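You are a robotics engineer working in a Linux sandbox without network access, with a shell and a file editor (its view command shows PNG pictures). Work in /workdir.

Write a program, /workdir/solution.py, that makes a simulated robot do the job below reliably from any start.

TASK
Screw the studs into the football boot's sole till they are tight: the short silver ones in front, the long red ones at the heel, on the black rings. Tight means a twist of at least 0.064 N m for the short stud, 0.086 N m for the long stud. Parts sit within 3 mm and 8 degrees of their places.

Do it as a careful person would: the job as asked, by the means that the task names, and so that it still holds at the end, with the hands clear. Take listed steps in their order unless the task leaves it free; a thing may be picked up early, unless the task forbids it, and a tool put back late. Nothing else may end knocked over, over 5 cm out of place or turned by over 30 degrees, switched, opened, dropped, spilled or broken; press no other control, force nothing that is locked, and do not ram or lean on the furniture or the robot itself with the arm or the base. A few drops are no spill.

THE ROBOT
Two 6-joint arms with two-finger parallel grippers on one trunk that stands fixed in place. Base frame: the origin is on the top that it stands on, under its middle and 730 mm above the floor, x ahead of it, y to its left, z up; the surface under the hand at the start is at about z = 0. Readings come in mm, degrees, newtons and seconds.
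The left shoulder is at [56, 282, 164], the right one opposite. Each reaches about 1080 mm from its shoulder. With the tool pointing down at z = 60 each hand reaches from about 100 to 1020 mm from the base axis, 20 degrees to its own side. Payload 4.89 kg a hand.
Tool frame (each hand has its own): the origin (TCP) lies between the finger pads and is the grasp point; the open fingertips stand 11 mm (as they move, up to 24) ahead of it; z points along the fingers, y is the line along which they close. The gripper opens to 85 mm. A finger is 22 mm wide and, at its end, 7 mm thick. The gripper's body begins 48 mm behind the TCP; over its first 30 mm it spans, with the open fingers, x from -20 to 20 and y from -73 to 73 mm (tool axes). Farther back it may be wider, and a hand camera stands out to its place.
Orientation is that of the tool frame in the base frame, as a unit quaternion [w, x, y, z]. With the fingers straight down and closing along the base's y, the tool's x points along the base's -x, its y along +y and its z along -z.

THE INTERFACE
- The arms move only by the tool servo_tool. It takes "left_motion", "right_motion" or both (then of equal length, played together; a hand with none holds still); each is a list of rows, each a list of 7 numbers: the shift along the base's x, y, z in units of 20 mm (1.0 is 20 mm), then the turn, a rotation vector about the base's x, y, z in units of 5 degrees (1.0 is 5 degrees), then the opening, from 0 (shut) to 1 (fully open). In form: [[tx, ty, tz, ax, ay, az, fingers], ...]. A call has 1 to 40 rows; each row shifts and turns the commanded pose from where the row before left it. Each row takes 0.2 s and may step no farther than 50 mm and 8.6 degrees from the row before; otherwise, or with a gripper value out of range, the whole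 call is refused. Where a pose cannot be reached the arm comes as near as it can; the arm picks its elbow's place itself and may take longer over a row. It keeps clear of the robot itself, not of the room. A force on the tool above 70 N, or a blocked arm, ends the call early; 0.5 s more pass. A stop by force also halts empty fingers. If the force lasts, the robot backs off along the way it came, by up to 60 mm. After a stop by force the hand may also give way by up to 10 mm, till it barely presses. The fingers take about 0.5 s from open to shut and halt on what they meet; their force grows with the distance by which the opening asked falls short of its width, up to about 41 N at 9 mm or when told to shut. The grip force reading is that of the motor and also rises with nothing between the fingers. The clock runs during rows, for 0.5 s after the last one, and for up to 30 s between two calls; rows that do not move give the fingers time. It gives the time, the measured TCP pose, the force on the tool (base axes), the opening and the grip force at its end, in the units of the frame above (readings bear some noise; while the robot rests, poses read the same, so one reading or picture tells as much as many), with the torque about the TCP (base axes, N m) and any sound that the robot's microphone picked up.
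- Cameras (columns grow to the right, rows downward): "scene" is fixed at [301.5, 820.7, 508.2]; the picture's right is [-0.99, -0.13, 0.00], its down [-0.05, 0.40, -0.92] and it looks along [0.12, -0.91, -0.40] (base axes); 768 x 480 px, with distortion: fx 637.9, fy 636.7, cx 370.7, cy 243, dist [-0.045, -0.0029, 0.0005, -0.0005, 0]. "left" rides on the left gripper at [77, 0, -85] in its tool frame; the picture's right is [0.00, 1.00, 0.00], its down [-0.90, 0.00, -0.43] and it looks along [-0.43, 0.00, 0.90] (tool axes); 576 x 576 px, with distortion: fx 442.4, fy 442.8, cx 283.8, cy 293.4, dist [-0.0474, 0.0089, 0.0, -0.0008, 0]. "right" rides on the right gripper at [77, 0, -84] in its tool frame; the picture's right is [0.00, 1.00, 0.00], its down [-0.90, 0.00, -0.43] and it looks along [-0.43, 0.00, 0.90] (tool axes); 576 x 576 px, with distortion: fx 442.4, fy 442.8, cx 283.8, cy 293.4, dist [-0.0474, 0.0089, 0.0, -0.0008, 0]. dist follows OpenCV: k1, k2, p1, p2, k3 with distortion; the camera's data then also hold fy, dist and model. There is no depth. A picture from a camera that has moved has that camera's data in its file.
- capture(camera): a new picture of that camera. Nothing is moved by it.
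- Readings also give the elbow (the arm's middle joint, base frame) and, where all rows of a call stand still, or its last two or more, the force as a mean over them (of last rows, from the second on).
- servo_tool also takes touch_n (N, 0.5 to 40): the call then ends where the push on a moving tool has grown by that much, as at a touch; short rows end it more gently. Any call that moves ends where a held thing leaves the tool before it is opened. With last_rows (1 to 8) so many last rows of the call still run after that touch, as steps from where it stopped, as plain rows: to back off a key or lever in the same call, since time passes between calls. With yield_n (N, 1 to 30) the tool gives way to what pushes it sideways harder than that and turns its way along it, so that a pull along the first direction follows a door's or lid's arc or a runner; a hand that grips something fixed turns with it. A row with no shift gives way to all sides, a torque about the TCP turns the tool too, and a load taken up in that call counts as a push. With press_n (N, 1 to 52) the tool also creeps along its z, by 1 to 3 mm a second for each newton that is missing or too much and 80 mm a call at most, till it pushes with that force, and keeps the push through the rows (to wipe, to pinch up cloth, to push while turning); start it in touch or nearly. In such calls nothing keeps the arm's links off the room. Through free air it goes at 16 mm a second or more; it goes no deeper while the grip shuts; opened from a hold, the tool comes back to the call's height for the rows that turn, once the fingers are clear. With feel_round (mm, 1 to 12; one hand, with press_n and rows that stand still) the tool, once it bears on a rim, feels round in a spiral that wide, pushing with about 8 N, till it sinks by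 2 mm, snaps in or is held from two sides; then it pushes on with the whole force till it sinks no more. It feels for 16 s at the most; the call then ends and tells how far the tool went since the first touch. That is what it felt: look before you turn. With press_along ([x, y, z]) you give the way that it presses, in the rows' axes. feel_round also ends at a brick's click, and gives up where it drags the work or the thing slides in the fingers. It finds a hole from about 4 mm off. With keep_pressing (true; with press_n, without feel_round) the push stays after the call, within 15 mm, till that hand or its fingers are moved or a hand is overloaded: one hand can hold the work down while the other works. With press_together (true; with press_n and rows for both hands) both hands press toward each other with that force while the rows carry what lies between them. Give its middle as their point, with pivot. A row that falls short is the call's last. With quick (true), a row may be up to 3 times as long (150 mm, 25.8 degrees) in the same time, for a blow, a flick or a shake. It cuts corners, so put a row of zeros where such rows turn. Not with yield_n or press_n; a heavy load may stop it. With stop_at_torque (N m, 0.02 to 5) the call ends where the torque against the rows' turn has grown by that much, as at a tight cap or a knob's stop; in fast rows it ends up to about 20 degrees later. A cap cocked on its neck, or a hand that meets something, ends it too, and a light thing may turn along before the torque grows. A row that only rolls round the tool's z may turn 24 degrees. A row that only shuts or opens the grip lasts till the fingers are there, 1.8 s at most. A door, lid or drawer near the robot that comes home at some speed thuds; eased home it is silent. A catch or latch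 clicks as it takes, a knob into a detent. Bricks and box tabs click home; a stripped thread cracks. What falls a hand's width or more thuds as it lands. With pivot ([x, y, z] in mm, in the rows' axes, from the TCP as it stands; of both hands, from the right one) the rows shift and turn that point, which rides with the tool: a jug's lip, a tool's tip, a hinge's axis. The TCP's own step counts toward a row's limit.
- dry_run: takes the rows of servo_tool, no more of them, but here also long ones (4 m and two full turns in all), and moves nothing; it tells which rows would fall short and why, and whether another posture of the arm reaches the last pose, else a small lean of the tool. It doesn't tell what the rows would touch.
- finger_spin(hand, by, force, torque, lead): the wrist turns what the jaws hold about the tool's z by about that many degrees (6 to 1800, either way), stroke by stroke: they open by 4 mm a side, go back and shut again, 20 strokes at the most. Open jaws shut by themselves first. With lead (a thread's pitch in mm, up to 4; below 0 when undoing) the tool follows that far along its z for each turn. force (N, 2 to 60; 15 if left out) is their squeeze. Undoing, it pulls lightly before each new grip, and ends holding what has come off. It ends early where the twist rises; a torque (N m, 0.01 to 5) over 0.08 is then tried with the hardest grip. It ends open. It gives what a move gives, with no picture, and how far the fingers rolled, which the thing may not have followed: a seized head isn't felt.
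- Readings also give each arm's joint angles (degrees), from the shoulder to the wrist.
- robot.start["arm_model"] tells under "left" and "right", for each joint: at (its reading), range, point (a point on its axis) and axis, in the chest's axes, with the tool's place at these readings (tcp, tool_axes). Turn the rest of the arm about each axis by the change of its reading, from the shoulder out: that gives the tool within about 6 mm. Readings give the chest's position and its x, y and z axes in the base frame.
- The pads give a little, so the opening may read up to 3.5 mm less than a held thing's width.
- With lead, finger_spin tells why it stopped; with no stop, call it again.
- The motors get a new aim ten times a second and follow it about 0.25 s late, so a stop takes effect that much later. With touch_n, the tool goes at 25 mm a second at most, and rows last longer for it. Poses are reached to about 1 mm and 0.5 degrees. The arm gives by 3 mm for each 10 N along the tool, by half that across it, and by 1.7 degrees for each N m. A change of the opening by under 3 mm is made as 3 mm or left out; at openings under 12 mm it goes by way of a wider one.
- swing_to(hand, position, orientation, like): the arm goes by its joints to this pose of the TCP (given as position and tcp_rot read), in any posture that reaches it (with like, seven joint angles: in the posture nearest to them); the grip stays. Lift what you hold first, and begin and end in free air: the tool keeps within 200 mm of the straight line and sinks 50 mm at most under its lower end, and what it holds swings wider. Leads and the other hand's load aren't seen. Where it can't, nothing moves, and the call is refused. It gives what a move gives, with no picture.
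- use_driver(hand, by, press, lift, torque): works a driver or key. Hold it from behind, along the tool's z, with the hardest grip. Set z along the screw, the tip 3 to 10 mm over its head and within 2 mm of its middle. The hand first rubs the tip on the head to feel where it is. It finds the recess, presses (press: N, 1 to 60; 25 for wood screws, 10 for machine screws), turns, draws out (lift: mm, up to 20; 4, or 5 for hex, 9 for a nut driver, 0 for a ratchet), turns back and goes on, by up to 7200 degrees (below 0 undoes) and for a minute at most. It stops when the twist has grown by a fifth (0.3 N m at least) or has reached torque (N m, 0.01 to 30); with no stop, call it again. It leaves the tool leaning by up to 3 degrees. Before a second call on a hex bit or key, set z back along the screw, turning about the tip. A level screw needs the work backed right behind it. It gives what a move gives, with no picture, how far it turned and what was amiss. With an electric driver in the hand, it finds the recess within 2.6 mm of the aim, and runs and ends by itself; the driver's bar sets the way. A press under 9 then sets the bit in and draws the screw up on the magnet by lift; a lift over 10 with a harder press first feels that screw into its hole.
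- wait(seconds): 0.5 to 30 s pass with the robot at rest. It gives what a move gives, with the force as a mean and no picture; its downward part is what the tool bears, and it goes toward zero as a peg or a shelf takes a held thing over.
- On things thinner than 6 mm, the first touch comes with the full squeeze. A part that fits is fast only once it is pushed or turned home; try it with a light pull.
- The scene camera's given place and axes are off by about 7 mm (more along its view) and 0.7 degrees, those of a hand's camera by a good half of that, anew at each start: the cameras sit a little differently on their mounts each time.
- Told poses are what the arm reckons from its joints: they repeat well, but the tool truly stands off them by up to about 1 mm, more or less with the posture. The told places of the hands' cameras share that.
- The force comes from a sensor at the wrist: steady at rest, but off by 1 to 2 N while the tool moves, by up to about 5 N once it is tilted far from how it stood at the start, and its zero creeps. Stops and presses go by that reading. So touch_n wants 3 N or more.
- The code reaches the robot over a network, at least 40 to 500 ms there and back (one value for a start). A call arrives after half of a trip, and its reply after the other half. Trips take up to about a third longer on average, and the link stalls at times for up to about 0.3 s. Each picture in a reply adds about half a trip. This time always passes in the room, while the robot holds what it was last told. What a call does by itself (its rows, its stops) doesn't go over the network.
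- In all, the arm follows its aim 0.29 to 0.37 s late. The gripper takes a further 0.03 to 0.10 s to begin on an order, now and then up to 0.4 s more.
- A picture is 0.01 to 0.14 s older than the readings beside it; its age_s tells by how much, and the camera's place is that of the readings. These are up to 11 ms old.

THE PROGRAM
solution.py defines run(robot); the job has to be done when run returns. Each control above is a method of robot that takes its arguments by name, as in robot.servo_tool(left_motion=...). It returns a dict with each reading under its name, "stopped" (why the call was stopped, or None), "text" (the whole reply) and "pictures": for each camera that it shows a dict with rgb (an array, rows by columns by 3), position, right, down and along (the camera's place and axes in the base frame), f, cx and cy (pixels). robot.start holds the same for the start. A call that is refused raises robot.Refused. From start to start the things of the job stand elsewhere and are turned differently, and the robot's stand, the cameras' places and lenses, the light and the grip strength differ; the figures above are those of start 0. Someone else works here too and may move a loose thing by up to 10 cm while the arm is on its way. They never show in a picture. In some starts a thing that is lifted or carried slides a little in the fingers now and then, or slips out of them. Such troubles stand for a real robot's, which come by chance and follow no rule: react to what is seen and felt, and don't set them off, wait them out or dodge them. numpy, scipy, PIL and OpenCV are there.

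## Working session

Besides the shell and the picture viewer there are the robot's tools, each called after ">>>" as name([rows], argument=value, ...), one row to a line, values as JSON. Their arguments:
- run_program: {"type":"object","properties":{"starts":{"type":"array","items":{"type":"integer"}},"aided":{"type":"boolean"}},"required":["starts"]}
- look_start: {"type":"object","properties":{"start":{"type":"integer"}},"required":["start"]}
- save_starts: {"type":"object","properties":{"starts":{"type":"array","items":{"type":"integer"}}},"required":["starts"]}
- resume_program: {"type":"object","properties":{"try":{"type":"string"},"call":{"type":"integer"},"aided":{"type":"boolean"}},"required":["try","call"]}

Start 0 reads:
time: 0.0
left_position: [581.7, 269.4, 317.3]
left_tcp_rot: [0.0, 0.001, 1.0, 0.0]
left_wrist_force: [0.0, 0.0, 0.0]
left_torque: [0.0, 0.0, 0.0]
left_opening: 85.3
left_finger_force: 0.1
left_joint angles: [1.8, 4.7, 0.0, 89.4, 94.1, 90.0, 1.7]
left_elbow: [95.0, 412.1, 587.9]
right_position: [572.7, -197.5, 348.2]
right_tcp_rot: [0.0, 0.0, 1.0, 0.0]
right_wrist_force: [0.0, 0.0, 0.0]
right_torque: [0.0, 0.0, 0.0]
right_opening: 85.3
right_finger_force: 0.1
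right_joint angles: [9.6, 6.9, 0.0, 82.5, 89.4, 90.0, 9.6]
right_elbow: [109.1, -404.8, 586.1]
chest position: [-0.0, -0.0, 164.0]
chest axes: [[1.0, -0.0002, 0.0], [0.0002, 1.0, 0.0], [0.0, 0.0, 1.0]]
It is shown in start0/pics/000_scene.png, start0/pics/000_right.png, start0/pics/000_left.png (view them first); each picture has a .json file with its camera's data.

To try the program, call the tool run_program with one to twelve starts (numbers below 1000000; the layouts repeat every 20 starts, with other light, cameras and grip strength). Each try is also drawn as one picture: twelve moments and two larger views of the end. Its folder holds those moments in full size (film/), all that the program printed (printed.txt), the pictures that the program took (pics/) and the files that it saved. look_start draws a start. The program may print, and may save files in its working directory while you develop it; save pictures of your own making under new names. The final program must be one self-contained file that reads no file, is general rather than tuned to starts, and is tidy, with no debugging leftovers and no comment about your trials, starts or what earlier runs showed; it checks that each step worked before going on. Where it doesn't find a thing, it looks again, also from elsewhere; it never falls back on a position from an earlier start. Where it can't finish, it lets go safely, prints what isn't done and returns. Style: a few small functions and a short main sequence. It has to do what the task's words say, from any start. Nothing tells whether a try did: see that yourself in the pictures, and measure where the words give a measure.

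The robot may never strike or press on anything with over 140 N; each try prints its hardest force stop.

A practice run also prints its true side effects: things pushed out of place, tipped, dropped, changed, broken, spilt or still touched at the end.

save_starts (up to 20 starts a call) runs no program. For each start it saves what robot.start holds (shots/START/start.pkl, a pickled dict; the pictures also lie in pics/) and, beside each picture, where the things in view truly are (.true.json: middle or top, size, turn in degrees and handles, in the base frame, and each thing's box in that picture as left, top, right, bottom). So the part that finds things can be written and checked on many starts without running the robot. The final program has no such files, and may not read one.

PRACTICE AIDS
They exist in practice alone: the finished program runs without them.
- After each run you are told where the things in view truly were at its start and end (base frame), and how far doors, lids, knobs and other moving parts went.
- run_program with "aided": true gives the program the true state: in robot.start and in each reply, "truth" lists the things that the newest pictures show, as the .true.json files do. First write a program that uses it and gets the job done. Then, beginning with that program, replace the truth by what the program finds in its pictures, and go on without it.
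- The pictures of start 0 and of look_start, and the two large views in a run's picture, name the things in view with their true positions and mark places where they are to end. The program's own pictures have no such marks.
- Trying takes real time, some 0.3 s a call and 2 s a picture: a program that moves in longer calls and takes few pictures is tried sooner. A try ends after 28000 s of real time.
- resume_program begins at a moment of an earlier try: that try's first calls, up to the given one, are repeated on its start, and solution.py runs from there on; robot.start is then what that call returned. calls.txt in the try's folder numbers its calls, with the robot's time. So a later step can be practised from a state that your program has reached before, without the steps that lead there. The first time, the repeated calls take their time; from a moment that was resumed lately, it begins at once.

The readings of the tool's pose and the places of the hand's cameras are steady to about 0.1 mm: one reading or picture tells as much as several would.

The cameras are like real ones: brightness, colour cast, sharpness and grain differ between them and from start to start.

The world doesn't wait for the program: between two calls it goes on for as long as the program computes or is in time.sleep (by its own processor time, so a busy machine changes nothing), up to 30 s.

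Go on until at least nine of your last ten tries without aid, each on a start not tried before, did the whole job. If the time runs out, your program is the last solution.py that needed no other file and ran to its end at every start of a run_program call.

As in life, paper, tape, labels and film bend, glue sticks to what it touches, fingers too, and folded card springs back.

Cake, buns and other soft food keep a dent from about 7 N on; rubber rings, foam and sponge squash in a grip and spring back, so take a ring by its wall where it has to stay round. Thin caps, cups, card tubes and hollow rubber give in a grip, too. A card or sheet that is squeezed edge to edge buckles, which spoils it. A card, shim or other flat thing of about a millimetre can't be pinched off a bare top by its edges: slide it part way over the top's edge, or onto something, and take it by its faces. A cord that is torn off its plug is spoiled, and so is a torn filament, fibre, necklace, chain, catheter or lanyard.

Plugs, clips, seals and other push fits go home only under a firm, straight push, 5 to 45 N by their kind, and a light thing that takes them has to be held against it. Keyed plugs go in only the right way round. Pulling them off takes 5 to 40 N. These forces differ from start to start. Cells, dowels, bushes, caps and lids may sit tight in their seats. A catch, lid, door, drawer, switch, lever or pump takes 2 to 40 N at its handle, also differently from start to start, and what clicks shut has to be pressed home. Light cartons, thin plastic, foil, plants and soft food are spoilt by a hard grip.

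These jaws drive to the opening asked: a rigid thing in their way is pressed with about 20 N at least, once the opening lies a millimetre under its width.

```bash
cd /workdir; ls -R . | head -50; cat start0/pics/*.json; nproc; free -g
```

```text
.:
pics
start0

./pics:

./start0:
pics

./start0/pics:
000_left.json
000_left.png
000_right.json
000_right.png
000_scene.json
000_scene.png
{"position": [504.4, 269.0, 401.1], "right": [0.0017, 1.0, -0.0004], "down": [0.9017, -0.0013, 0.4323], "along": [0.4323, -0.0011, -0.9017], "f": 442.4, "cx": 283.8, "cy": 293.4, "fy": 442.8, "dist": [-0.0474, 0.0089, 0.0, -0.0008, 0], "model": "radial", "age_s": 0.027}{"position": [495.2, -197.6, 432.4], "right": [0.0009, 1.0, -0.0001], "down": [0.9014, -0.0007, 0.4329], "along": [0.4329, -0.0005, -0.9014], "f": 442.4, "cx": 283.8, "cy": 293.4, "fy": 442.8, "dist": [-0.0474, 0.0089, 0.0, -0.0008, 0], "model": "radial", "age_s": 0.045}{"position": [301.5, 820.7, 508.2], "right": [-0.992, -0.1264, 0.0], "down": [-0.0508, 0.3989, -0.9156], "along": [0.1157, -0.9083, -0.4021], "f": 637.9, "cx": 370.7, "cy": 243.0, "fy": 636.7, "dist": [-0.045, -0.0029, 0.0005, -0.0005, 0], "model": "radial", "age_s": 0.021}2
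               total        used        free      shared  buff/cache   available
Mem:               3           0           3           0           0           3
Swap:              0           0           0
```

View /workdir/start0/pics/000_scene.png

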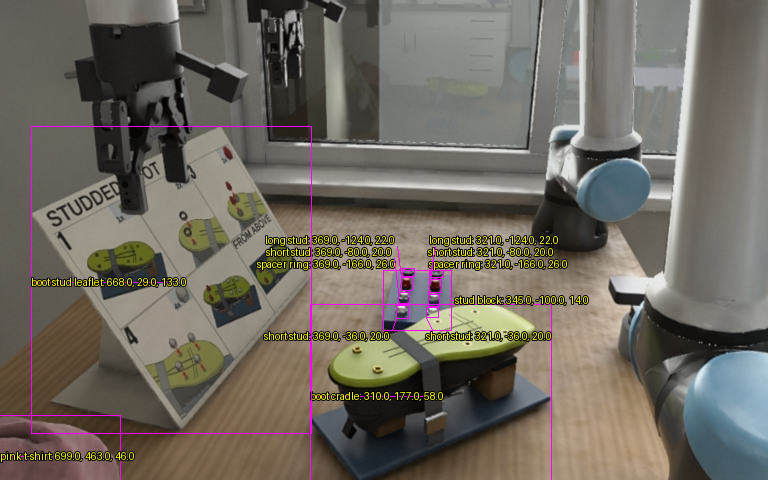

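View /workdir/start0/pics/000_right.png

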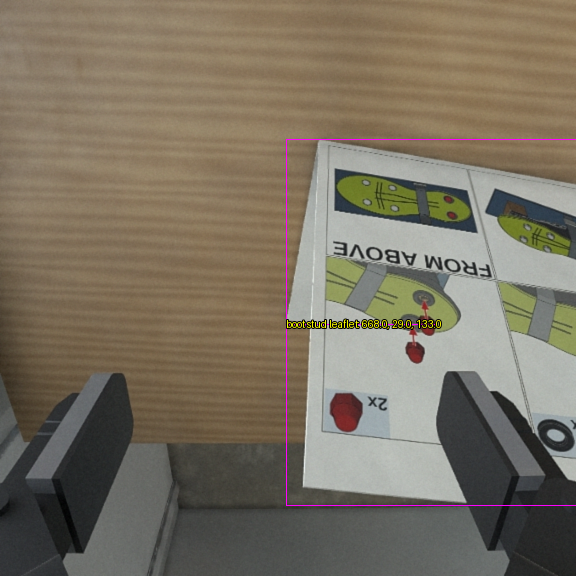

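View /workdir/start0/pics/000_left.png

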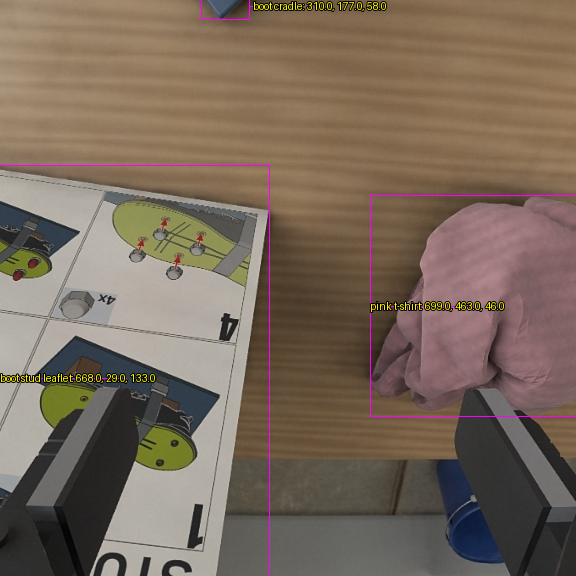

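>>> save_starts(starts=[0,1,2,3,4,5,6,7,8,9,10,11,12,13,14,15,16,17,18,19])

```text
shots/0: start.pkl, pics/000_scene.true.json, pics/000_right.true.json, pics/000_left.true.json
shots/1: start.pkl, pics/000_scene.true.json, pics/000_right.true.json, pics/000_left.true.json
shots/2: start.pkl, pics/000_scene.true.json, pics/000_right.true.json, pics/000_left.true.json
shots/3: start.pkl, pics/000_scene.true.json, pics/000_right.true.json, pics/000_left.true.json
shots/4: start.pkl, pics/000_scene.true.json, pics/000_right.true.json, pics/000_left.true.json
shots/5: start.pkl, pics/000_scene.true.json, pics/000_right.true.json, pics/000_left.true.json
shots/6: start.pkl, pics/000_scene.true.json, pics/000_right.true.json, pics/000_left.true.json
shots/7: start.pkl, pics/000_scene.true.json, pics/000_right.true.json, pics/000_left.true.json
shots/8: start.pkl, pics/000_scene.true.json, pics/000_right.true.json, pics/000_left.true.json
shots/9: start.pkl, pics/000_scene.true.json, pics/000_right.true.json, pics/000_left.true.json
shots/10: start.pkl, pics/000_scene.true.json, pics/000_right.true.json, pics/000_left.true.json
shots/11: start.pkl, pics/000_scene.true.json, pics/000_right.true.json, pics/000_left.true.json
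shots/12: start.pkl, pics/000_scene.true.json, pics/000_right.true.json, pics/000_left.true.json
shots/13: start.pkl, pics/000_scene.true.json, pics/000_right.true.json, pics/000_left.true.json
shots/14: start.pkl, pics/000_scene.true.json, pics/000_right.true.json, pics/000_left.true.json
shots/15: start.pkl, pics/000_scene.true.json, pics/000_right.true.json, pics/000_left.true.json
shots/16: start.pkl, pics/000_scene.true.json, pics/000_right.true.json, pics/000_left.true.json
shots/17: start.pkl, pics/000_scene.true.json, pics/000_right.true.json, pics/000_left.true.json
shots/18: start.pkl, pics/000_scene.true.json, pics/000_right.true.json, pics/000_left.true.json
shots/19: start.pkl, pics/000_scene.true.json, pics/000_right.true.json, pics/000_left.true.json
```

```bash
cd /workdir; ls shots/0 shots/0/pics; cat shots/0/pics/000_scene.true.json; python3 -c "
import pickle
s=pickle.load(open('shots/0/start.pkl','rb'))
for k,v in s.items():
    if k!='pictures': print(k, repr(v)[:3000])
print({k:(v if k!='rgb' else v.shape) for k,v in s['pictures']['scene'].items()})
"; python3 -c "import cv2,scipy,numpy,sys;print(cv2.__version__,scipy.__version__,numpy.__version__,sys.version)"; pip list 2>/dev/null
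```

```text
shots/0:
pics
start.pkl

shots/0/pics:
000_left.json
000_left.png
000_left.true.json
000_right.json
000_right.png
000_right.true.json
000_scene.json
000_scene.png
000_scene.true.json
{"time_s": 0.0, "things": [{"name": "boot cradle", "centre": [310.0, 177.0, 58.0], "size": [280.0, 120.0, 116.0], "yaw": -142.0, "tilt": 0, "foot_top_z": [0.0, 116.0], "box": [310, 304, 551, 484]}, {"name": "spacer ring", "centre": [321.0, -166.0, 26.0], "size": [22.0, 22.0, 4.0], "yaw": -90.0, "tilt": 0, "foot_top_z": [24.0, 28.0], "box": [429, 270, 443, 277]}, {"name": "spacer ring", "centre": [369.0, -166.0, 26.0], "size": [22.0, 22.0, 4.0], "yaw": -90.0, "tilt": 0, "foot_top_z": [24.0, 28.0], "box": [402, 268, 414, 276]}, {"name": "short stud", "centre": [321.0, -36.0, 20.0], "size": [16.0, 18.0, 20.0], "yaw": -90.0, "tilt": 0, "foot_top_z": [10.0, 30.0], "box": [426, 307, 438, 317]}, {"name": "short stud", "centre": [369.0, -36.0, 20.0], "size": [16.0, 18.0, 20.0], "yaw": -90.0, "tilt": 0, "foot_top_z": [10.0, 30.0], "box": [396, 305, 408, 318]}, {"name": "short stud", "centre": [321.0, -80.0, 20.0], "size": [16.0, 18.0, 20.0], "yaw": -90.0, "tilt": 0, "foot_top_z": [10.0, 30.0], "box": [428, 294, 439, 306]}, {"name": "short stud", "centre": [369.0, -80.0, 20.0], "size": [16.0, 18.0, 20.0], "yaw": -90.0, "tilt": 0, "foot_top_z": [10.0, 30.0], "box": [398, 292, 409, 303]}, {"name": "long stud", "centre": [321.0, -124.0, 22.0], "size": [16.0, 18.0, 24.0], "yaw": -90.0, "tilt": 0, "foot_top_z": [10.0, 34.0], "box": [429, 279, 441, 292]}, {"name": "long stud", "centre": [369.0, -124.0, 22.0], "size": [16.0, 18.0, 24.0], "yaw": -90.0, "tilt": 0, "foot_top_z": [10.0, 34.0], "box": [401, 277, 412, 290]}, {"name": "boot stud leaflet", "centre": [668.0, 29.0, 133.0], "size": [420.0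, 193.0, 265.0], "yaw": -99.0, "tilt": 0, "foot_top_z": [0.0, 265.0], "box": [31, 126, 311, 433]}, {"name": "pink t-shirt", "centre": [699.0, 463.0, 46.0], "corners": [[779.0, 558.0, 5.0], [653.0, 581.0, 10.0], [612.0, 377.0, 67.0], [794.0, 362.0, 15.0]], "top_z": 141.0, "own_corners": [[797.0, 421.0, 2.0], [765.0, 439.0, 2.0], [796.0, 503.0, 31.0], [794.0, 489.0, 4.0]], "lies_open": 0.12, "neck": [640.0, 485.0, 79.0], "box": [-33, 415, 120, 497]}, {"name": "stud block", "centre": [345.0, -100.0, 14.0], "size": [170.0, 100.0, 27.0], "yaw": -90.0, "tilt": 0, "foot_top_z": [0.0, 27.0], "box": [383, 270, 451, 330]}]}stopped None
text 'time: 0.0\nleft_position: [581.7, 269.4, 317.3]\nleft_tcp_rot: [0.0, 0.001, 1.0, 0.0]\nleft_wrist_force: [0.0, 0.0, 0.0]\nleft_torque: [0.0, 0.0, 0.0]\nleft_opening: 85.3\nleft_finger_force: 0.1\nleft_joint angles: [1.8, 4.7, 0.0, 89.4, 94.1, 90.0, 1.7]\nleft_elbow: [95.0, 412.1, 587.9]\nright_position: [572.7, -197.5, 348.2]\nright_tcp_rot: [0.0, 0.0, 1.0, 0.0]\nright_wrist_force: [0.0, 0.0, 0.0]\nright_torque: [0.0, 0.0, 0.0]\nright_opening: 85.3\nright_finger_force: 0.1\nright_joint angles: [9.6, 6.9, 0.0, 82.5, 89.4, 90.0, 9.6]\nright_elbow: [109.1, -404.8, 586.1]\nchest position: [-0.0, -0.0, 164.0]\nchest axes: [[1.0, -0.0002, 0.0], [0.0002, 1.0, 0.0], [0.0, 0.0, 1.0]]'
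time 0.0
left_position [581.7, 269.4, 317.3]
left_tcp_rot [0.0, 0.001, 1.0, 0.0]
left_wrist_force [0.0, 0.0, 0.0]
left_torque [0.0, 0.0, 0.0]
left_opening 85.3
left_finger_force 0.1
left_joint angles [1.8, 4.7, 0.0, 89.4, 94.1, 90.0, 1.7]
left_elbow [95.0, 412.1, 587.9]
right_position [572.7, -197.5, 348.2]
right_tcp_rot [0.0, 0.0, 1.0, 0.0]
right_wrist_force [0.0, 0.0, 0.0]
right_torque [0.0, 0.0, 0.0]
right_opening 85.3
right_finger_force 0.1
right_joint angles [9.6, 6.9, 0.0, 82.5, 89.4, 90.0, 9.6]
right_elbow [109.1, -404.8, 586.1]
chest position [-0.0, -0.0, 164.0]
chest axes [[1.0, -0.0002, 0.0], [0.0002, 1.0, 0.0], [0.0, 0.0, 1.0]]
arm_model {'left': {'at': [1.8, 4.74, 0.0, 89.41, 94.12, 90.0, 1.74], 'range': [[-170.0, 170.0], [-95.0, 112.0], [0.0, 0.0], [2.0, 164.0], [-66.0, 273.0], [-170.0, 170.0], [-175.0, 175.0]], 'point': [[60.0, 420.0, 0.0], [55.7, 282.1, 0.0], [55.7, 282.1, 0.0], [94.9, 411.9, 423.6], [485.6, 399.6, 395.3], [481.7, 272.7, 395.3], [581.6, 269.6, 295.2]], 'axis': [[0.0, 0.0, -1.0], [0.0314, 0.9995, 0.0], [0.0, 0.0, 0.0], [0.0314, 0.9995, 0.0], [-0.0314, -0.9995, 0.0], [0.9995, -0.0314, -0.0004], [0.0004, 0.0, 1.0]], 'slides': [False, False, False, False, False, False, False], 'tcp': [581.5, 269.6, 153.2], 'tool_axes': [[-1.0, 0.0011, 0.0004], [0.0011, 1.0, 0.0], [-0.0004, 0.0, -1.0]]}, 'right': {'at': [9.58, 6.86, 0.0, 82.54, 89.43, 90.0, 9.59], 'range': [[-170.0, 170.0], [-95.0, 112.0], [0.0, 0.0], [2.0, 164.0], [-66.0, 273.0], [-170.0, 170.0], [-175.0, 175.0]], 'point': [[60.0, -420.0, 0.0], [37.0, -283.9, 0.0], [37.0, -283.9, 0.0], [108.9, -404.7, 422.0], [495.4, -339.4, 426.1], [474.3, -214.2, 426.1], [572.9, -197.5, 326.1]], 'axis': [[0.0, 0.0, 1.0], [-0.1664, 0.9861, 0.0], [0.0, 0.0, 0.0], [-0.1664, 0.9861, 0.0], [0.1664, -0.9861, 0.0],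 [-0.9861, -0.1664, -0.0005], [0.0005, 0.0001, -1.0]], 'slides': [False, False, False, False, False, False, False], 'tcp': [573.0, -197.5, 184.1], 'tool_axes': [[-1.0, 0.0001, -0.0005], [0.0001, 1.0, 0.0001], [0.0005, 0.0001, -1.0]]}}
{'position': array([301.5, 820.7, 508.2]), 'right': array([-0.992 , -0.1264,  0.    ]), 'down': array([-0.0508,  0.3989, -0.9156]), 'along': array([ 0.1157, -0.9083, -0.4021]), 'f': 637.9, 'cx': 370.7, 'cy': 243.0, 'fy': 636.7, 'dist': array([-0.045 , -0.0029,  0.0005, -0.0005,  0.    ]), 'model': 'radial', 'age_s': 0.021, 'rgb': (480, 768, 3)}
4.12.0 1.16.1 2.3.5 3.13.15 (main, Aug  5 2026, 12:25:43) [GCC 15.3.0]
```

```bash
cd /workdir; mkdir -p tmp; python3 -c "
from PIL import Image
for k in range(0,20,6):
    W=Image.new('RGB',(768*2,480*3))
    for i in range(6):
        if k+i<20: W.paste(Image.open(f'shots/{k+i}/pics/000_scene.png'),((i%2)*768,(i//2)*480))
    W.save(f'tmp/m{k}.png')
"
```

```text
(no output)
```

View /workdir/tmp/m0.png

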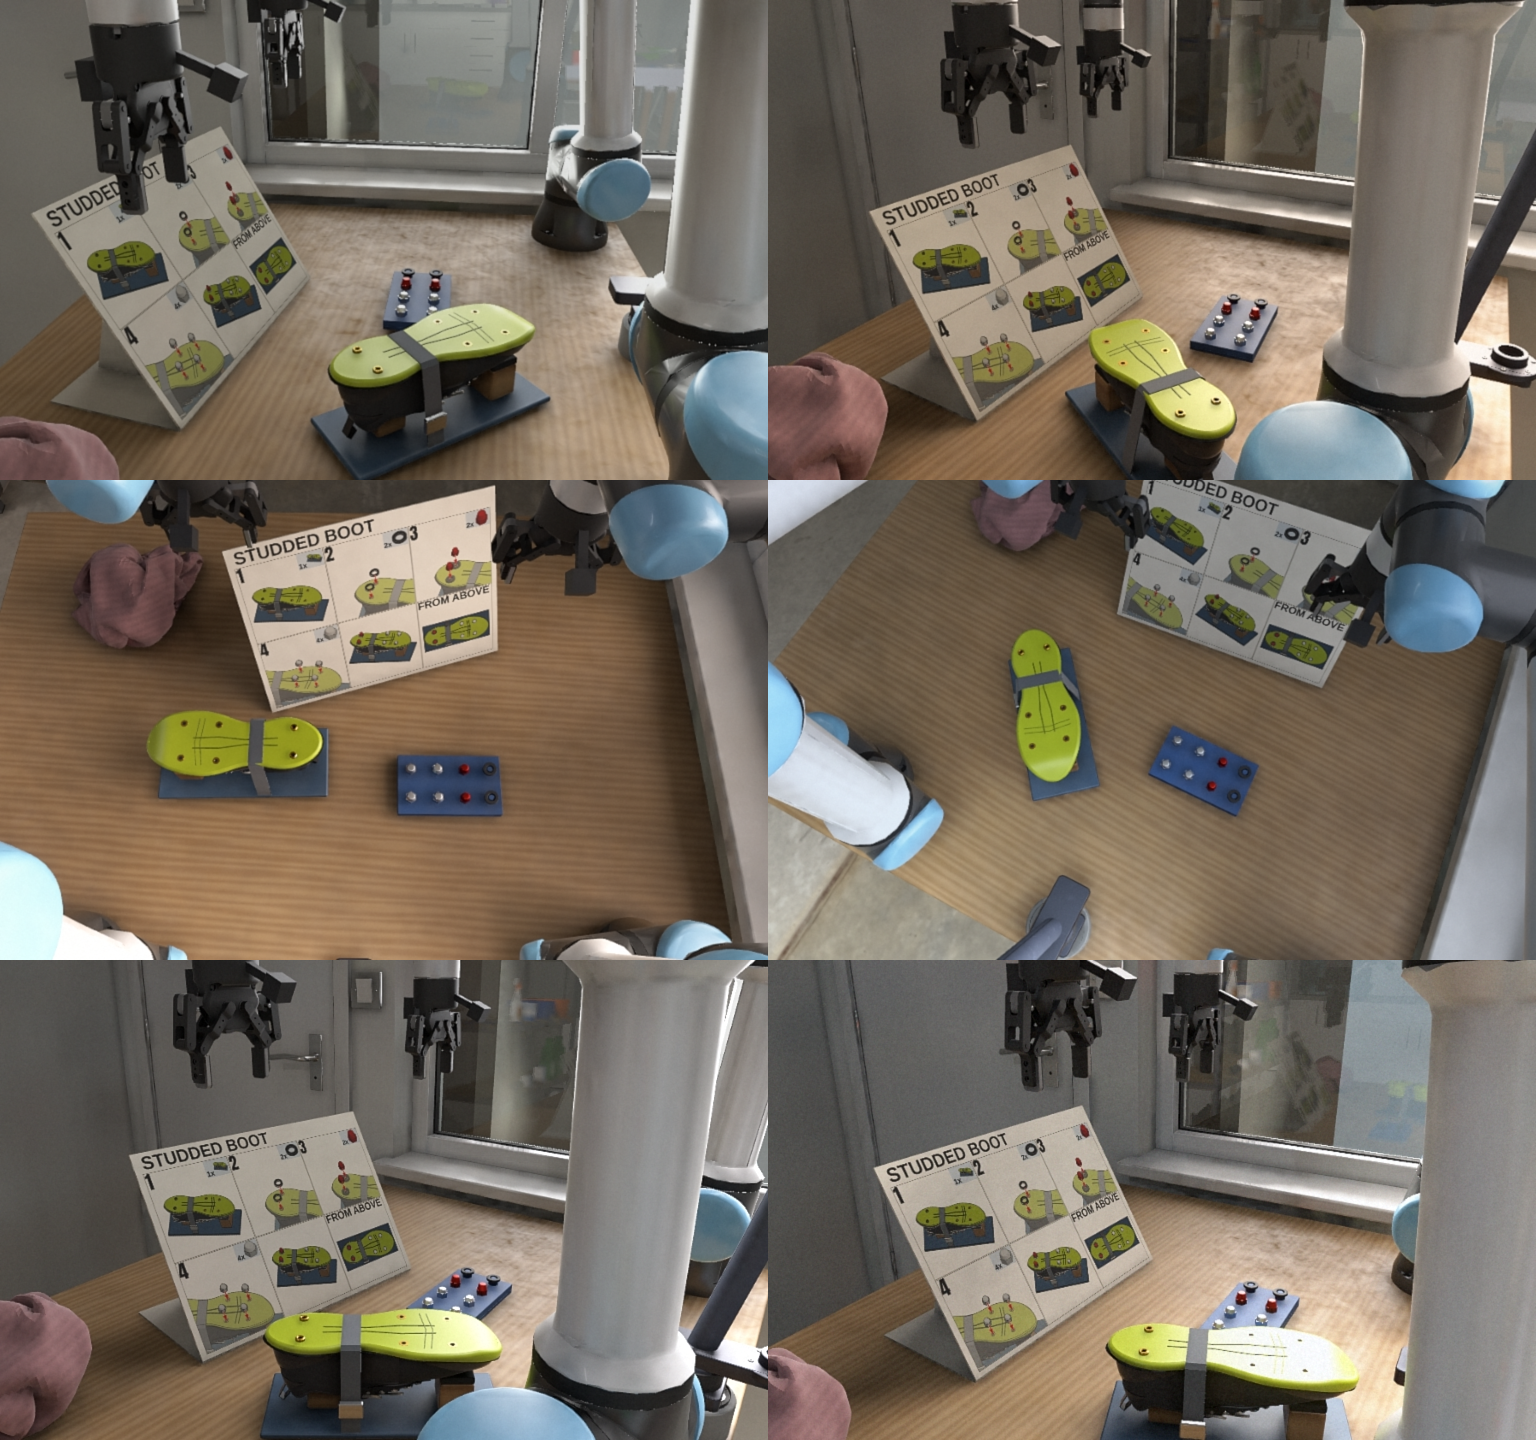

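View /workdir/tmp/m6.png

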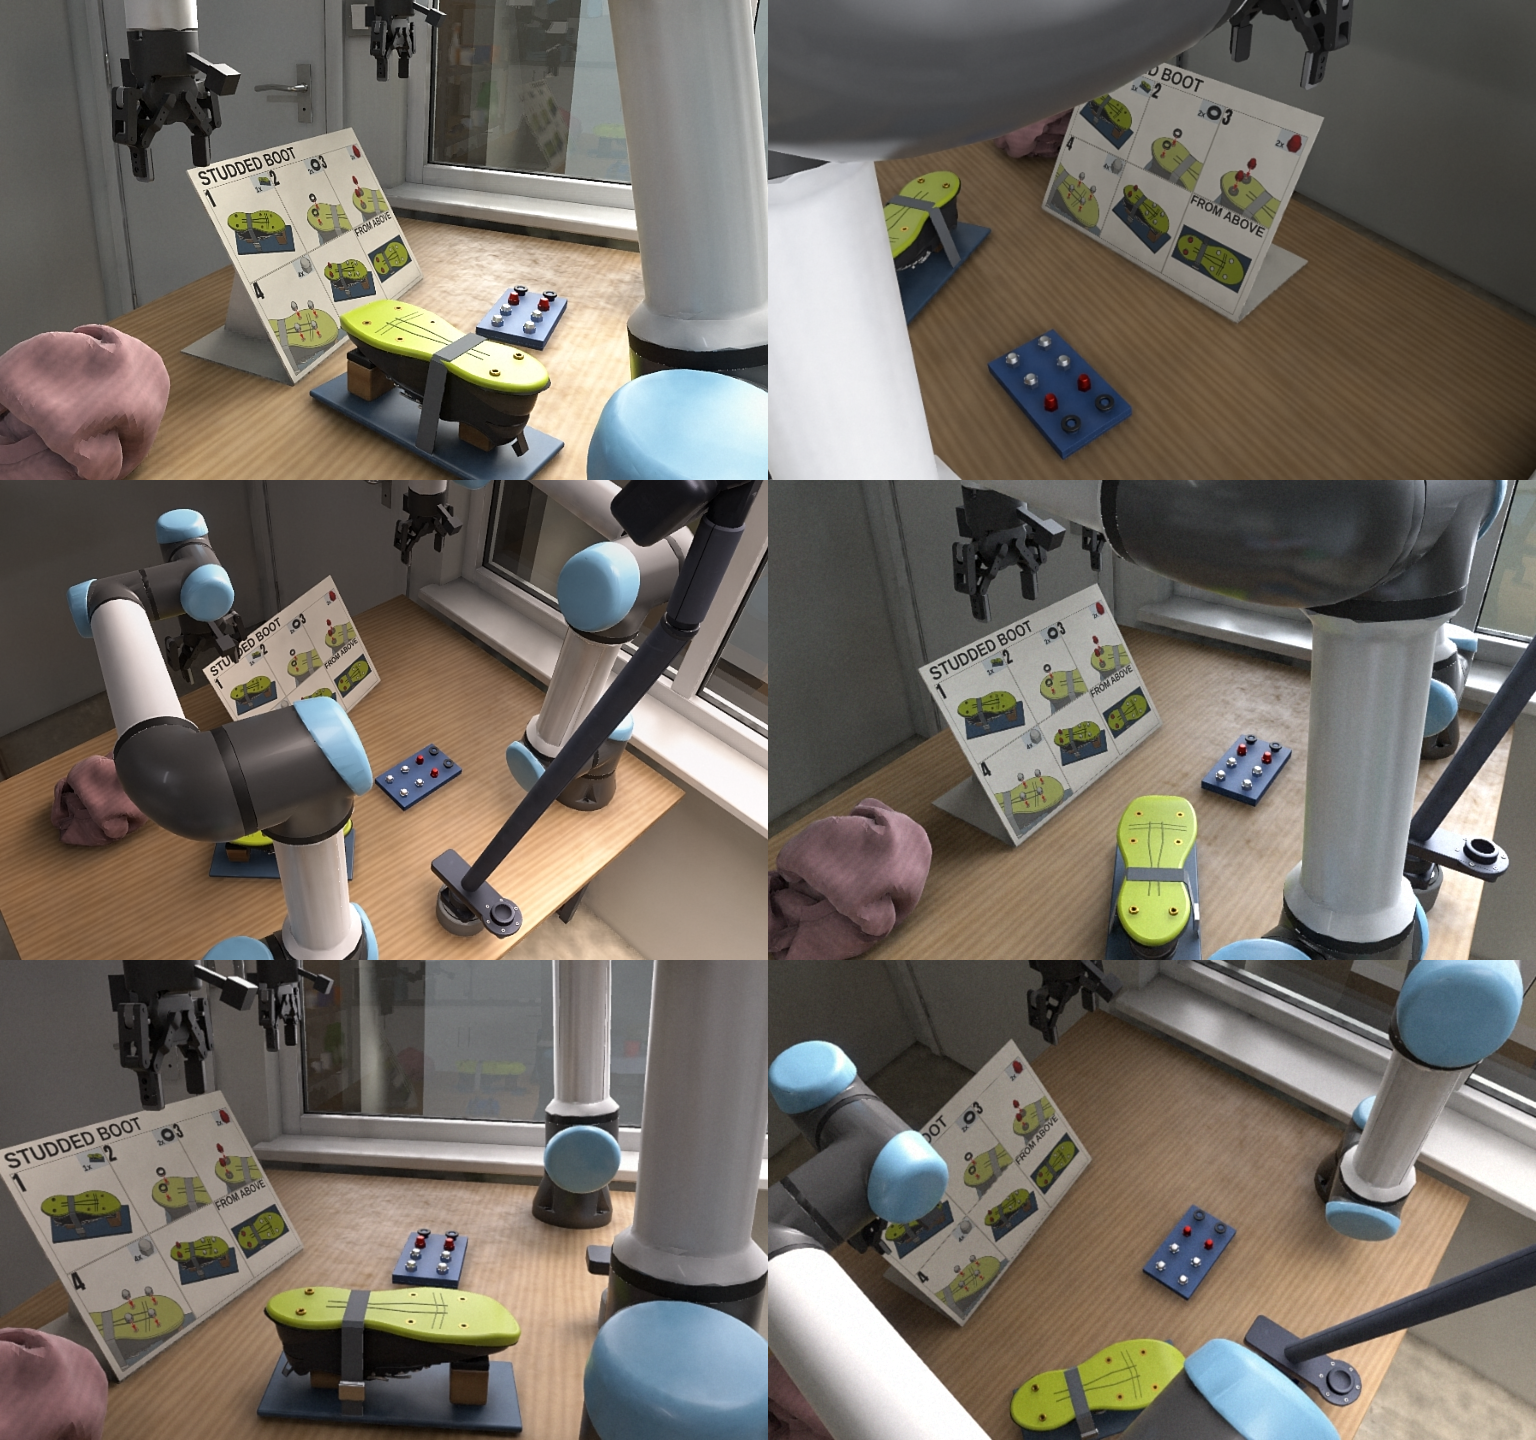

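```bash
cd /workdir; python3 -c "
import json,pickle
for s in range(20):
    d={}
    for c in ['scene','left','right']:
        for t in json.load(open(f'shots/{s}/pics/000_{c}.true.json'))['things']:
            d[(t['name'],tuple(t.get('centre',[])))]=t
    st=pickle.load(open(f'shots/{s}/start.pkl','rb'))
    print(s, st['left_position'],st['right_position'],st['chest position'],st['pictures']['scene']['position'])
    n={}
    for (k,c),t in d.items():
        if 'stud' in k and 'block' not in k and 'leaflet' not in k or 'ring' in k:
            n.setdefault((k,tuple(t['size']),tuple(t['foot_top_z'])),[]).append(c[:2]); continue
        print('   ',k,c,t.get('size'),t.get('yaw'))
    print('   ',{k:len(v) for k,v in n.items()})
"
```

```text
0 [581.7, 269.4, 317.3] [572.7, -197.5, 348.2] [-0.0, -0.0, 164.0] [301.5 820.7 508.2]
    boot cradle (310.0, 177.0, 58.0) [280.0, 120.0, 116.0] -142.0
    boot stud leaflet (668.0, 29.0, 133.0) [420.0, 193.0, 265.0] -99.0
    pink t-shirt (699.0, 463.0, 46.0) None None
    stud block (345.0, -100.0, 14.0) [170.0, 100.0, 27.0] -90.0
    {('spacer ring', (22.0, 22.0, 4.0), (24.0, 28.0)): 2, ('short stud', (16.0, 18.0, 20.0), (10.0, 30.0)): 4, ('long stud', (16.0, 18.0, 24.0), (10.0, 34.0)): 2}
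1 [532.0, 177.5, 359.1] [662.4, -305.0, 302.0] [-0.0, -0.2, 164.1] [ 16.5 787.3 530.2]
    boot cradle (294.0, 213.0, 58.0) [280.0, 120.0, 116.0] -33.0
    boot stud leaflet (596.0, 71.0, 133.0) [420.0, 193.0, 265.0] -93.0
    pink t-shirt (649.0, 463.0, 46.0) None None
    {('spacer ring', (22.0, 22.0, 4.0), (24.0, 28.0)): 2, ('short stud', (16.0, 18.0, 20.0), (10.0, 30.0)): 4, ('long stud', (16.0, 18.0, 24.0), (10.0, 34.0)): 2}
2 [573.8, 184.6, 352.9] [511.8, -229.2, 370.1] [0.1, -0.0, 164.0] [ 73.4 -18.5 988. ]
    boot cradle (380.0, 192.0, 58.0) [280.0, 120.0, 116.0] 92.0
    boot stud leaflet (629.0, -19.0, 133.0) [420.0, 193.0, 265.0] -72.0
    pink t-shirt (699.0, 413.0, 46.0) None None
    stud block (345.0, -150.0, 14.0) [170.0, 100.0, 27.0] -90.0
    {('spacer ring', (22.0, 22.0, 4.0), (24.0, 28.0)): 2, ('short stud', (16.0, 18.0, 20.0), (10.0, 30.0)): 4, ('long stud', (16.0, 18.0, 24.0), (10.0, 34.0)): 2}
3 [530.3, 183.6, 291.9] [526.1, -193.7, 325.5] [0.1, -0.0, 163.9] [  62.6 -105.1  982.2]
    boot cradle (307.0, 187.0, 58.0) [280.0, 120.0, 116.0] -140.0
    boot stud leaflet (673.0, -18.0, 133.0) [420.0, 193.0, 265.0] -86.0
    stud block (345.0, -100.0, 14.0) [170.0, 100.0, 27.0] -90.0
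    pink t-shirt (699.0, 463.0, 46.0) None None
    {('spacer ring', (22.0, 22.0, 4.0), (24.0, 28.0)): 2, ('short stud', (16.0, 18.0, 20.0), (10.0, 30.0)): 4, ('long stud', (16.0, 18.0, 24.0), (10.0, 34.0)): 2}
4 [527.3, 192.9, 387.0] [505.0, -245.3, 344.8] [0.1, -0.2, 164.0] [-48.8 714.9 497.1]
    boot cradle (307.0, 191.0, 58.0) [280.0, 120.0, 116.0] -144.0
    boot stud leaflet (615.0, 33.0, 133.0) [420.0, 193.0, 265.0] -100.0
    stud block (354.0, -99.0, 14.0) [170.0, 100.0, 27.0] -90.0
    {('spacer ring', (22.0, 22.0, 4.0), (24.0, 28.0)): 2, ('short stud', (16.0, 18.0, 20.0), (10.0, 30.0)): 4, ('long stud', (16.0, 18.0, 24.0), (10.0, 34.0)): 2}
5 [471.6, 57.2, 387.5] [468.6, -307.9, 337.6] [-0.0, 0.1, 164.1] [ 31.2 638.6 521. ]
    boot cradle (238.0, 80.0, 58.0) [280.0, 120.0, 116.0] -158.0
    boot stud leaflet (629.0, -57.0, 133.0) [420.0, 193.0, 265.0] -94.0
    stud block (295.0, -150.0, 14.0) [170.0, 100.0, 27.0] -90.0
    {('spacer ring', (22.0, 22.0, 4.0), (24.0, 28.0)): 2, ('short stud', (16.0, 18.0, 20.0), (10.0, 30.0)): 3, ('long stud', (16.0, 18.0, 24.0), (10.0, 34.0)): 2}
6 [631.9, 220.5, 281.9] [620.4, -345.1, 355.2] [0.0, 0.0, 163.9] [ 90.3 767.9 432.6]
    boot cradle (320.0, 173.0, 58.0) [280.0, 120.0, 116.0] -15.0
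    pink t-shirt (649.0, 414.0, 46.0) None None
    boot stud leaflet (598.0, -30.0, 133.0) [420.0, 193.0, 265.0] -90.0
    {('spacer ring', (22.0, 22.0, 4.0), (24.0, 28.0)): 2, ('short stud', (16.0, 18.0, 20.0), (10.0, 30.0)): 4, ('long stud', (16.0, 18.0, 24.0), (10.0, 34.0)): 2}
7 [597.0, 321.4, 281.5] [535.7, -168.8, 385.1] [-0.0, -0.1, 164.0] [  13.  -570.8  639.5]
    boot cradle (242.0, 233.0, 58.0) [280.0, 120.0, 116.0] -149.0
    pink t-shirt (649.0, 463.0, 46.0) None None
    boot stud leaflet (615.0, 63.0, 133.0) [420.0, 193.0, 265.0] -83.0
    {('spacer ring', (22.0, 22.0, 4.0), (24.0, 28.0)): 2, ('short stud', (16.0, 18.0, 20.0), (10.0, 30.0)): 4, ('long stud', (16.0, 18.0, 24.0), (10.0, 34.0)): 2}
8 [535.1, 170.2, 335.3] [540.3, -350.9, 378.5] [0.1, -0.1, 164.0] [-348.   503.7 1108.4]
    boot cradle (314.0, 192.0, 58.0) [280.0, 120.0, 116.0] 50.0
    boot stud leaflet (627.0, -57.0, 133.0) [420.0, 193.0, 265.0] -73.0
    pink t-shirt (649.0, 414.0, 46.0) None None
    {('spacer ring', (22.0, 22.0, 4.0), (24.0, 28.0)): 2, ('short stud', (16.0, 18.0, 20.0), (10.0, 30.0)): 4, ('long stud', (16.0, 18.0, 24.0), (10.0, 34.0)): 2}
9 [542.6, 144.5, 367.5] [668.8, -286.0, 288.6] [-0.0, 0.1, 164.1] [-22.9 729.6 673.6]
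    boot cradle (273.0, 216.0, 58.0) [280.0, 120.0, 116.0] -61.0
    boot stud leaflet (604.0, 1.0, 133.0) [420.0, 193.0, 265.0] -92.0
    pink t-shirt (649.0, 413.0, 46.0) None None
    {('spacer ring', (22.0, 22.0, 4.0), (24.0, 28.0)): 2, ('short stud', (16.0, 18.0, 20.0), (10.0, 30.0)): 4, ('long stud', (16.0, 18.0, 24.0), (10.0, 34.0)): 2}
10 [531.5, 180.1, 332.9] [596.8, -314.4, 331.2] [-0.0, 0.0, 163.9] [178.8 794.6 452.1]
    boot cradle (293.0, 200.0, 58.0) [280.0, 120.0, 116.0] -173.0
    boot stud leaflet (655.0, 28.0, 133.0) [420.0, 193.0, 265.0] -102.0
    pink t-shirt (649.0, 413.0, 46.0) None None
    {('spacer ring', (22.0, 22.0, 4.0), (24.0, 28.0)): 2, ('short stud', (16.0, 18.0, 20.0), (10.0, 30.0)): 4, ('long stud', (16.0, 18.0, 24.0), (10.0, 34.0)): 2}
11 [513.7, 225.3, 313.8] [537.2, -158.9, 370.6] [-0.1, 0.0, 164.1] [ 38.1 353.  989.1]
    boot cradle (213.0, 211.0, 58.0) [280.0, 120.0, 116.0] -126.0
    boot stud leaflet (604.0, 57.0, 133.0) [420.0, 193.0, 265.0] -85.0
    pink t-shirt (599.0, 464.0, 46.0) None None
    {('spacer ring', (22.0, 22.0, 4.0), (24.0, 28.0)): 2, ('short stud', (16.0, 18.0, 20.0), (10.0, 30.0)): 4, ('long stud', (16.0, 18.0, 24.0), (10.0, 34.0)): 2}
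12 [582.1, 243.9, 277.9] [501.6, -250.7, 290.2] [0.0, 0.2, 164.0] [360.9 865.6 401.5]
    boot cradle (262.0, 195.0, 58.0) [280.0, 120.0, 116.0] 94.0
    boot stud leaflet (706.0, 69.0, 133.0) [420.0, 193.0, 265.0] -103.0
    pink t-shirt (699.0, 463.0, 46.0) None None
    stud block (345.0, -100.0, 14.0) [170.0, 100.0, 27.0] -90.0
    {('spacer ring', (22.0, 22.0, 4.0), (24.0, 28.0)): 2, ('short stud', (16.0, 18.0, 20.0), (10.0, 30.0)): 4, ('long stud', (16.0, 18.0, 24.0), (10.0, 34.0)): 2}
13 [632.8, 284.1, 319.4] [516.6, -218.9, 308.3] [0.1, -0.0, 164.0] [175.5 805.1 429.5]
    boot cradle (409.0, 211.0, 58.0) [280.0, 120.0, 116.0] 73.0
    pink t-shirt (699.0, 463.0, 46.0) None None
    boot stud leaflet (695.0, 33.0, 133.0) [420.0, 193.0, 265.0] -98.0
    stud block (345.0, -100.0, 14.0) [170.0, 100.0, 27.0] -90.0
    {('spacer ring', (22.0, 22.0, 4.0), (24.0, 28.0)): 2, ('short stud', (16.0, 18.0, 20.0), (10.0, 30.0)): 4, ('long stud', (16.0, 18.0, 24.0), (10.0, 34.0)): 2}
14 [536.0, 166.2, 298.8] [626.3, -333.2, 338.5] [0.1, 0.1, 164.0] [-62.6 677.6 448.2]
    boot cradle (368.0, 183.0, 58.0) [280.0, 120.0, 116.0] -158.0
    boot stud leaflet (696.0, 81.0, 133.0) [420.0, 193.0, 265.0] -104.0
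    pink t-shirt (699.0, 463.0, 46.0) None None
    stud block (345.0, -100.0, 14.0) [170.0, 100.0, 27.0] -90.0
    {('spacer ring', (22.0, 22.0, 4.0), (24.0, 28.0)): 2, ('short stud', (16.0, 18.0, 20.0), (10.0, 30.0)): 4, ('long stud', (16.0, 18.0, 24.0), (10.0, 34.0)): 2}
15 [553.7, 88.7, 293.8] [545.1, -486.8, 360.7] [-0.0, 0.0, 163.9] [224.4 635.6 555.9]
    boot cradle (256.0, 76.0, 58.0) [280.0, 120.0, 116.0] -3.0
    boot stud leaflet (548.0, -35.0, 133.0) [420.0, 193.0, 265.0] -101.0
    pink t-shirt (599.0, 414.0, 46.0) None None
    {('spacer ring', (22.0, 22.0, 4.0), (24.0, 28.0)): 2, ('short stud', (16.0, 18.0, 20.0), (10.0, 30.0)): 4, ('long stud', (16.0, 18.0, 24.0), (10.0, 34.0)): 2}
16 [553.7, 89.1, 283.0] [598.1, -348.5, 323.4] [-0.1, -0.0, 163.9] [165.9 752.2 423.8]
    boot cradle (370.0, 110.0, 58.0) [280.0, 120.0, 116.0] 112.0
    boot stud leaflet (662.0, -28.0, 133.0) [420.0, 193.0, 265.0] -91.0
    stud block (345.0, -150.0, 14.0) [170.0, 100.0, 27.0] -90.0
    pink t-shirt (699.0, 413.0, 46.0) None None
    {('spacer ring', (22.0, 22.0, 4.0), (24.0, 28.0)): 2, ('short stud', (16.0, 18.0, 20.0), (10.0, 30.0)): 4, ('long stud', (16.0, 18.0, 24.0), (10.0, 34.0)): 2}
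17 [517.6, 218.0, 386.7] [530.7, -181.0, 363.3] [0.1, -0.0, 164.0] [ 153.2 -378.9  901.1]
    boot cradle (306.0, 270.0, 58.0) [280.0, 120.0, 116.0] -115.0
    boot stud leaflet (623.0, 53.0, 133.0) [420.0, 193.0, 265.0] -73.0
    stud block (295.0, -100.0, 14.0) [170.0, 100.0, 27.0] -90.0
    pink t-shirt (649.0, 464.0, 46.0) None None
    {('spacer ring', (22.0, 22.0, 4.0), (24.0, 28.0)): 2, ('short stud', (16.0, 18.0, 20.0), (10.0, 30.0)): 4, ('long stud', (16.0, 18.0, 24.0), (10.0, 34.0)): 2}
18 [532.6, 176.8, 336.9] [653.2, -282.0, 271.8] [0.0, 0.0, 164.0] [-49.2 752.6 465.4]
    boot cradle (237.0, 183.0, 58.0) [280.0, 120.0, 116.0] -13.0
    boot stud leaflet (559.0, 75.0, 133.0) [420.0, 193.0, 265.0] -97.0
    pink t-shirt (649.0, 464.0, 46.0) None None
    {('spacer ring', (22.0, 22.0, 4.0), (24.0, 28.0)): 2, ('short stud', (16.0, 18.0, 20.0), (10.0, 30.0)): 4, ('long stud', (16.0, 18.0, 24.0), (10.0, 34.0)): 2}
19 [537.3, 258.8, 359.8] [501.8, -251.3, 353.0] [0.0, -0.1, 164.0] [  41.1   58.1 1025.2]
    boot cradle (287.0, 219.0, 58.0) [280.0, 120.0, 116.0] -106.0
    boot stud leaflet (545.0, 40.0, 133.0) [420.0, 193.0, 265.0] -84.0
    pink t-shirt (599.0, 464.0, 46.0) None None
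    {('spacer ring', (22.0, 22.0, 4.0), (24.0, 28.0)): 2, ('short stud', (16.0, 18.0, 20.0), (10.0, 30.0)): 4, ('long stud', (16.0, 18.0, 24.0), (10.0, 34.0)): 2}
```

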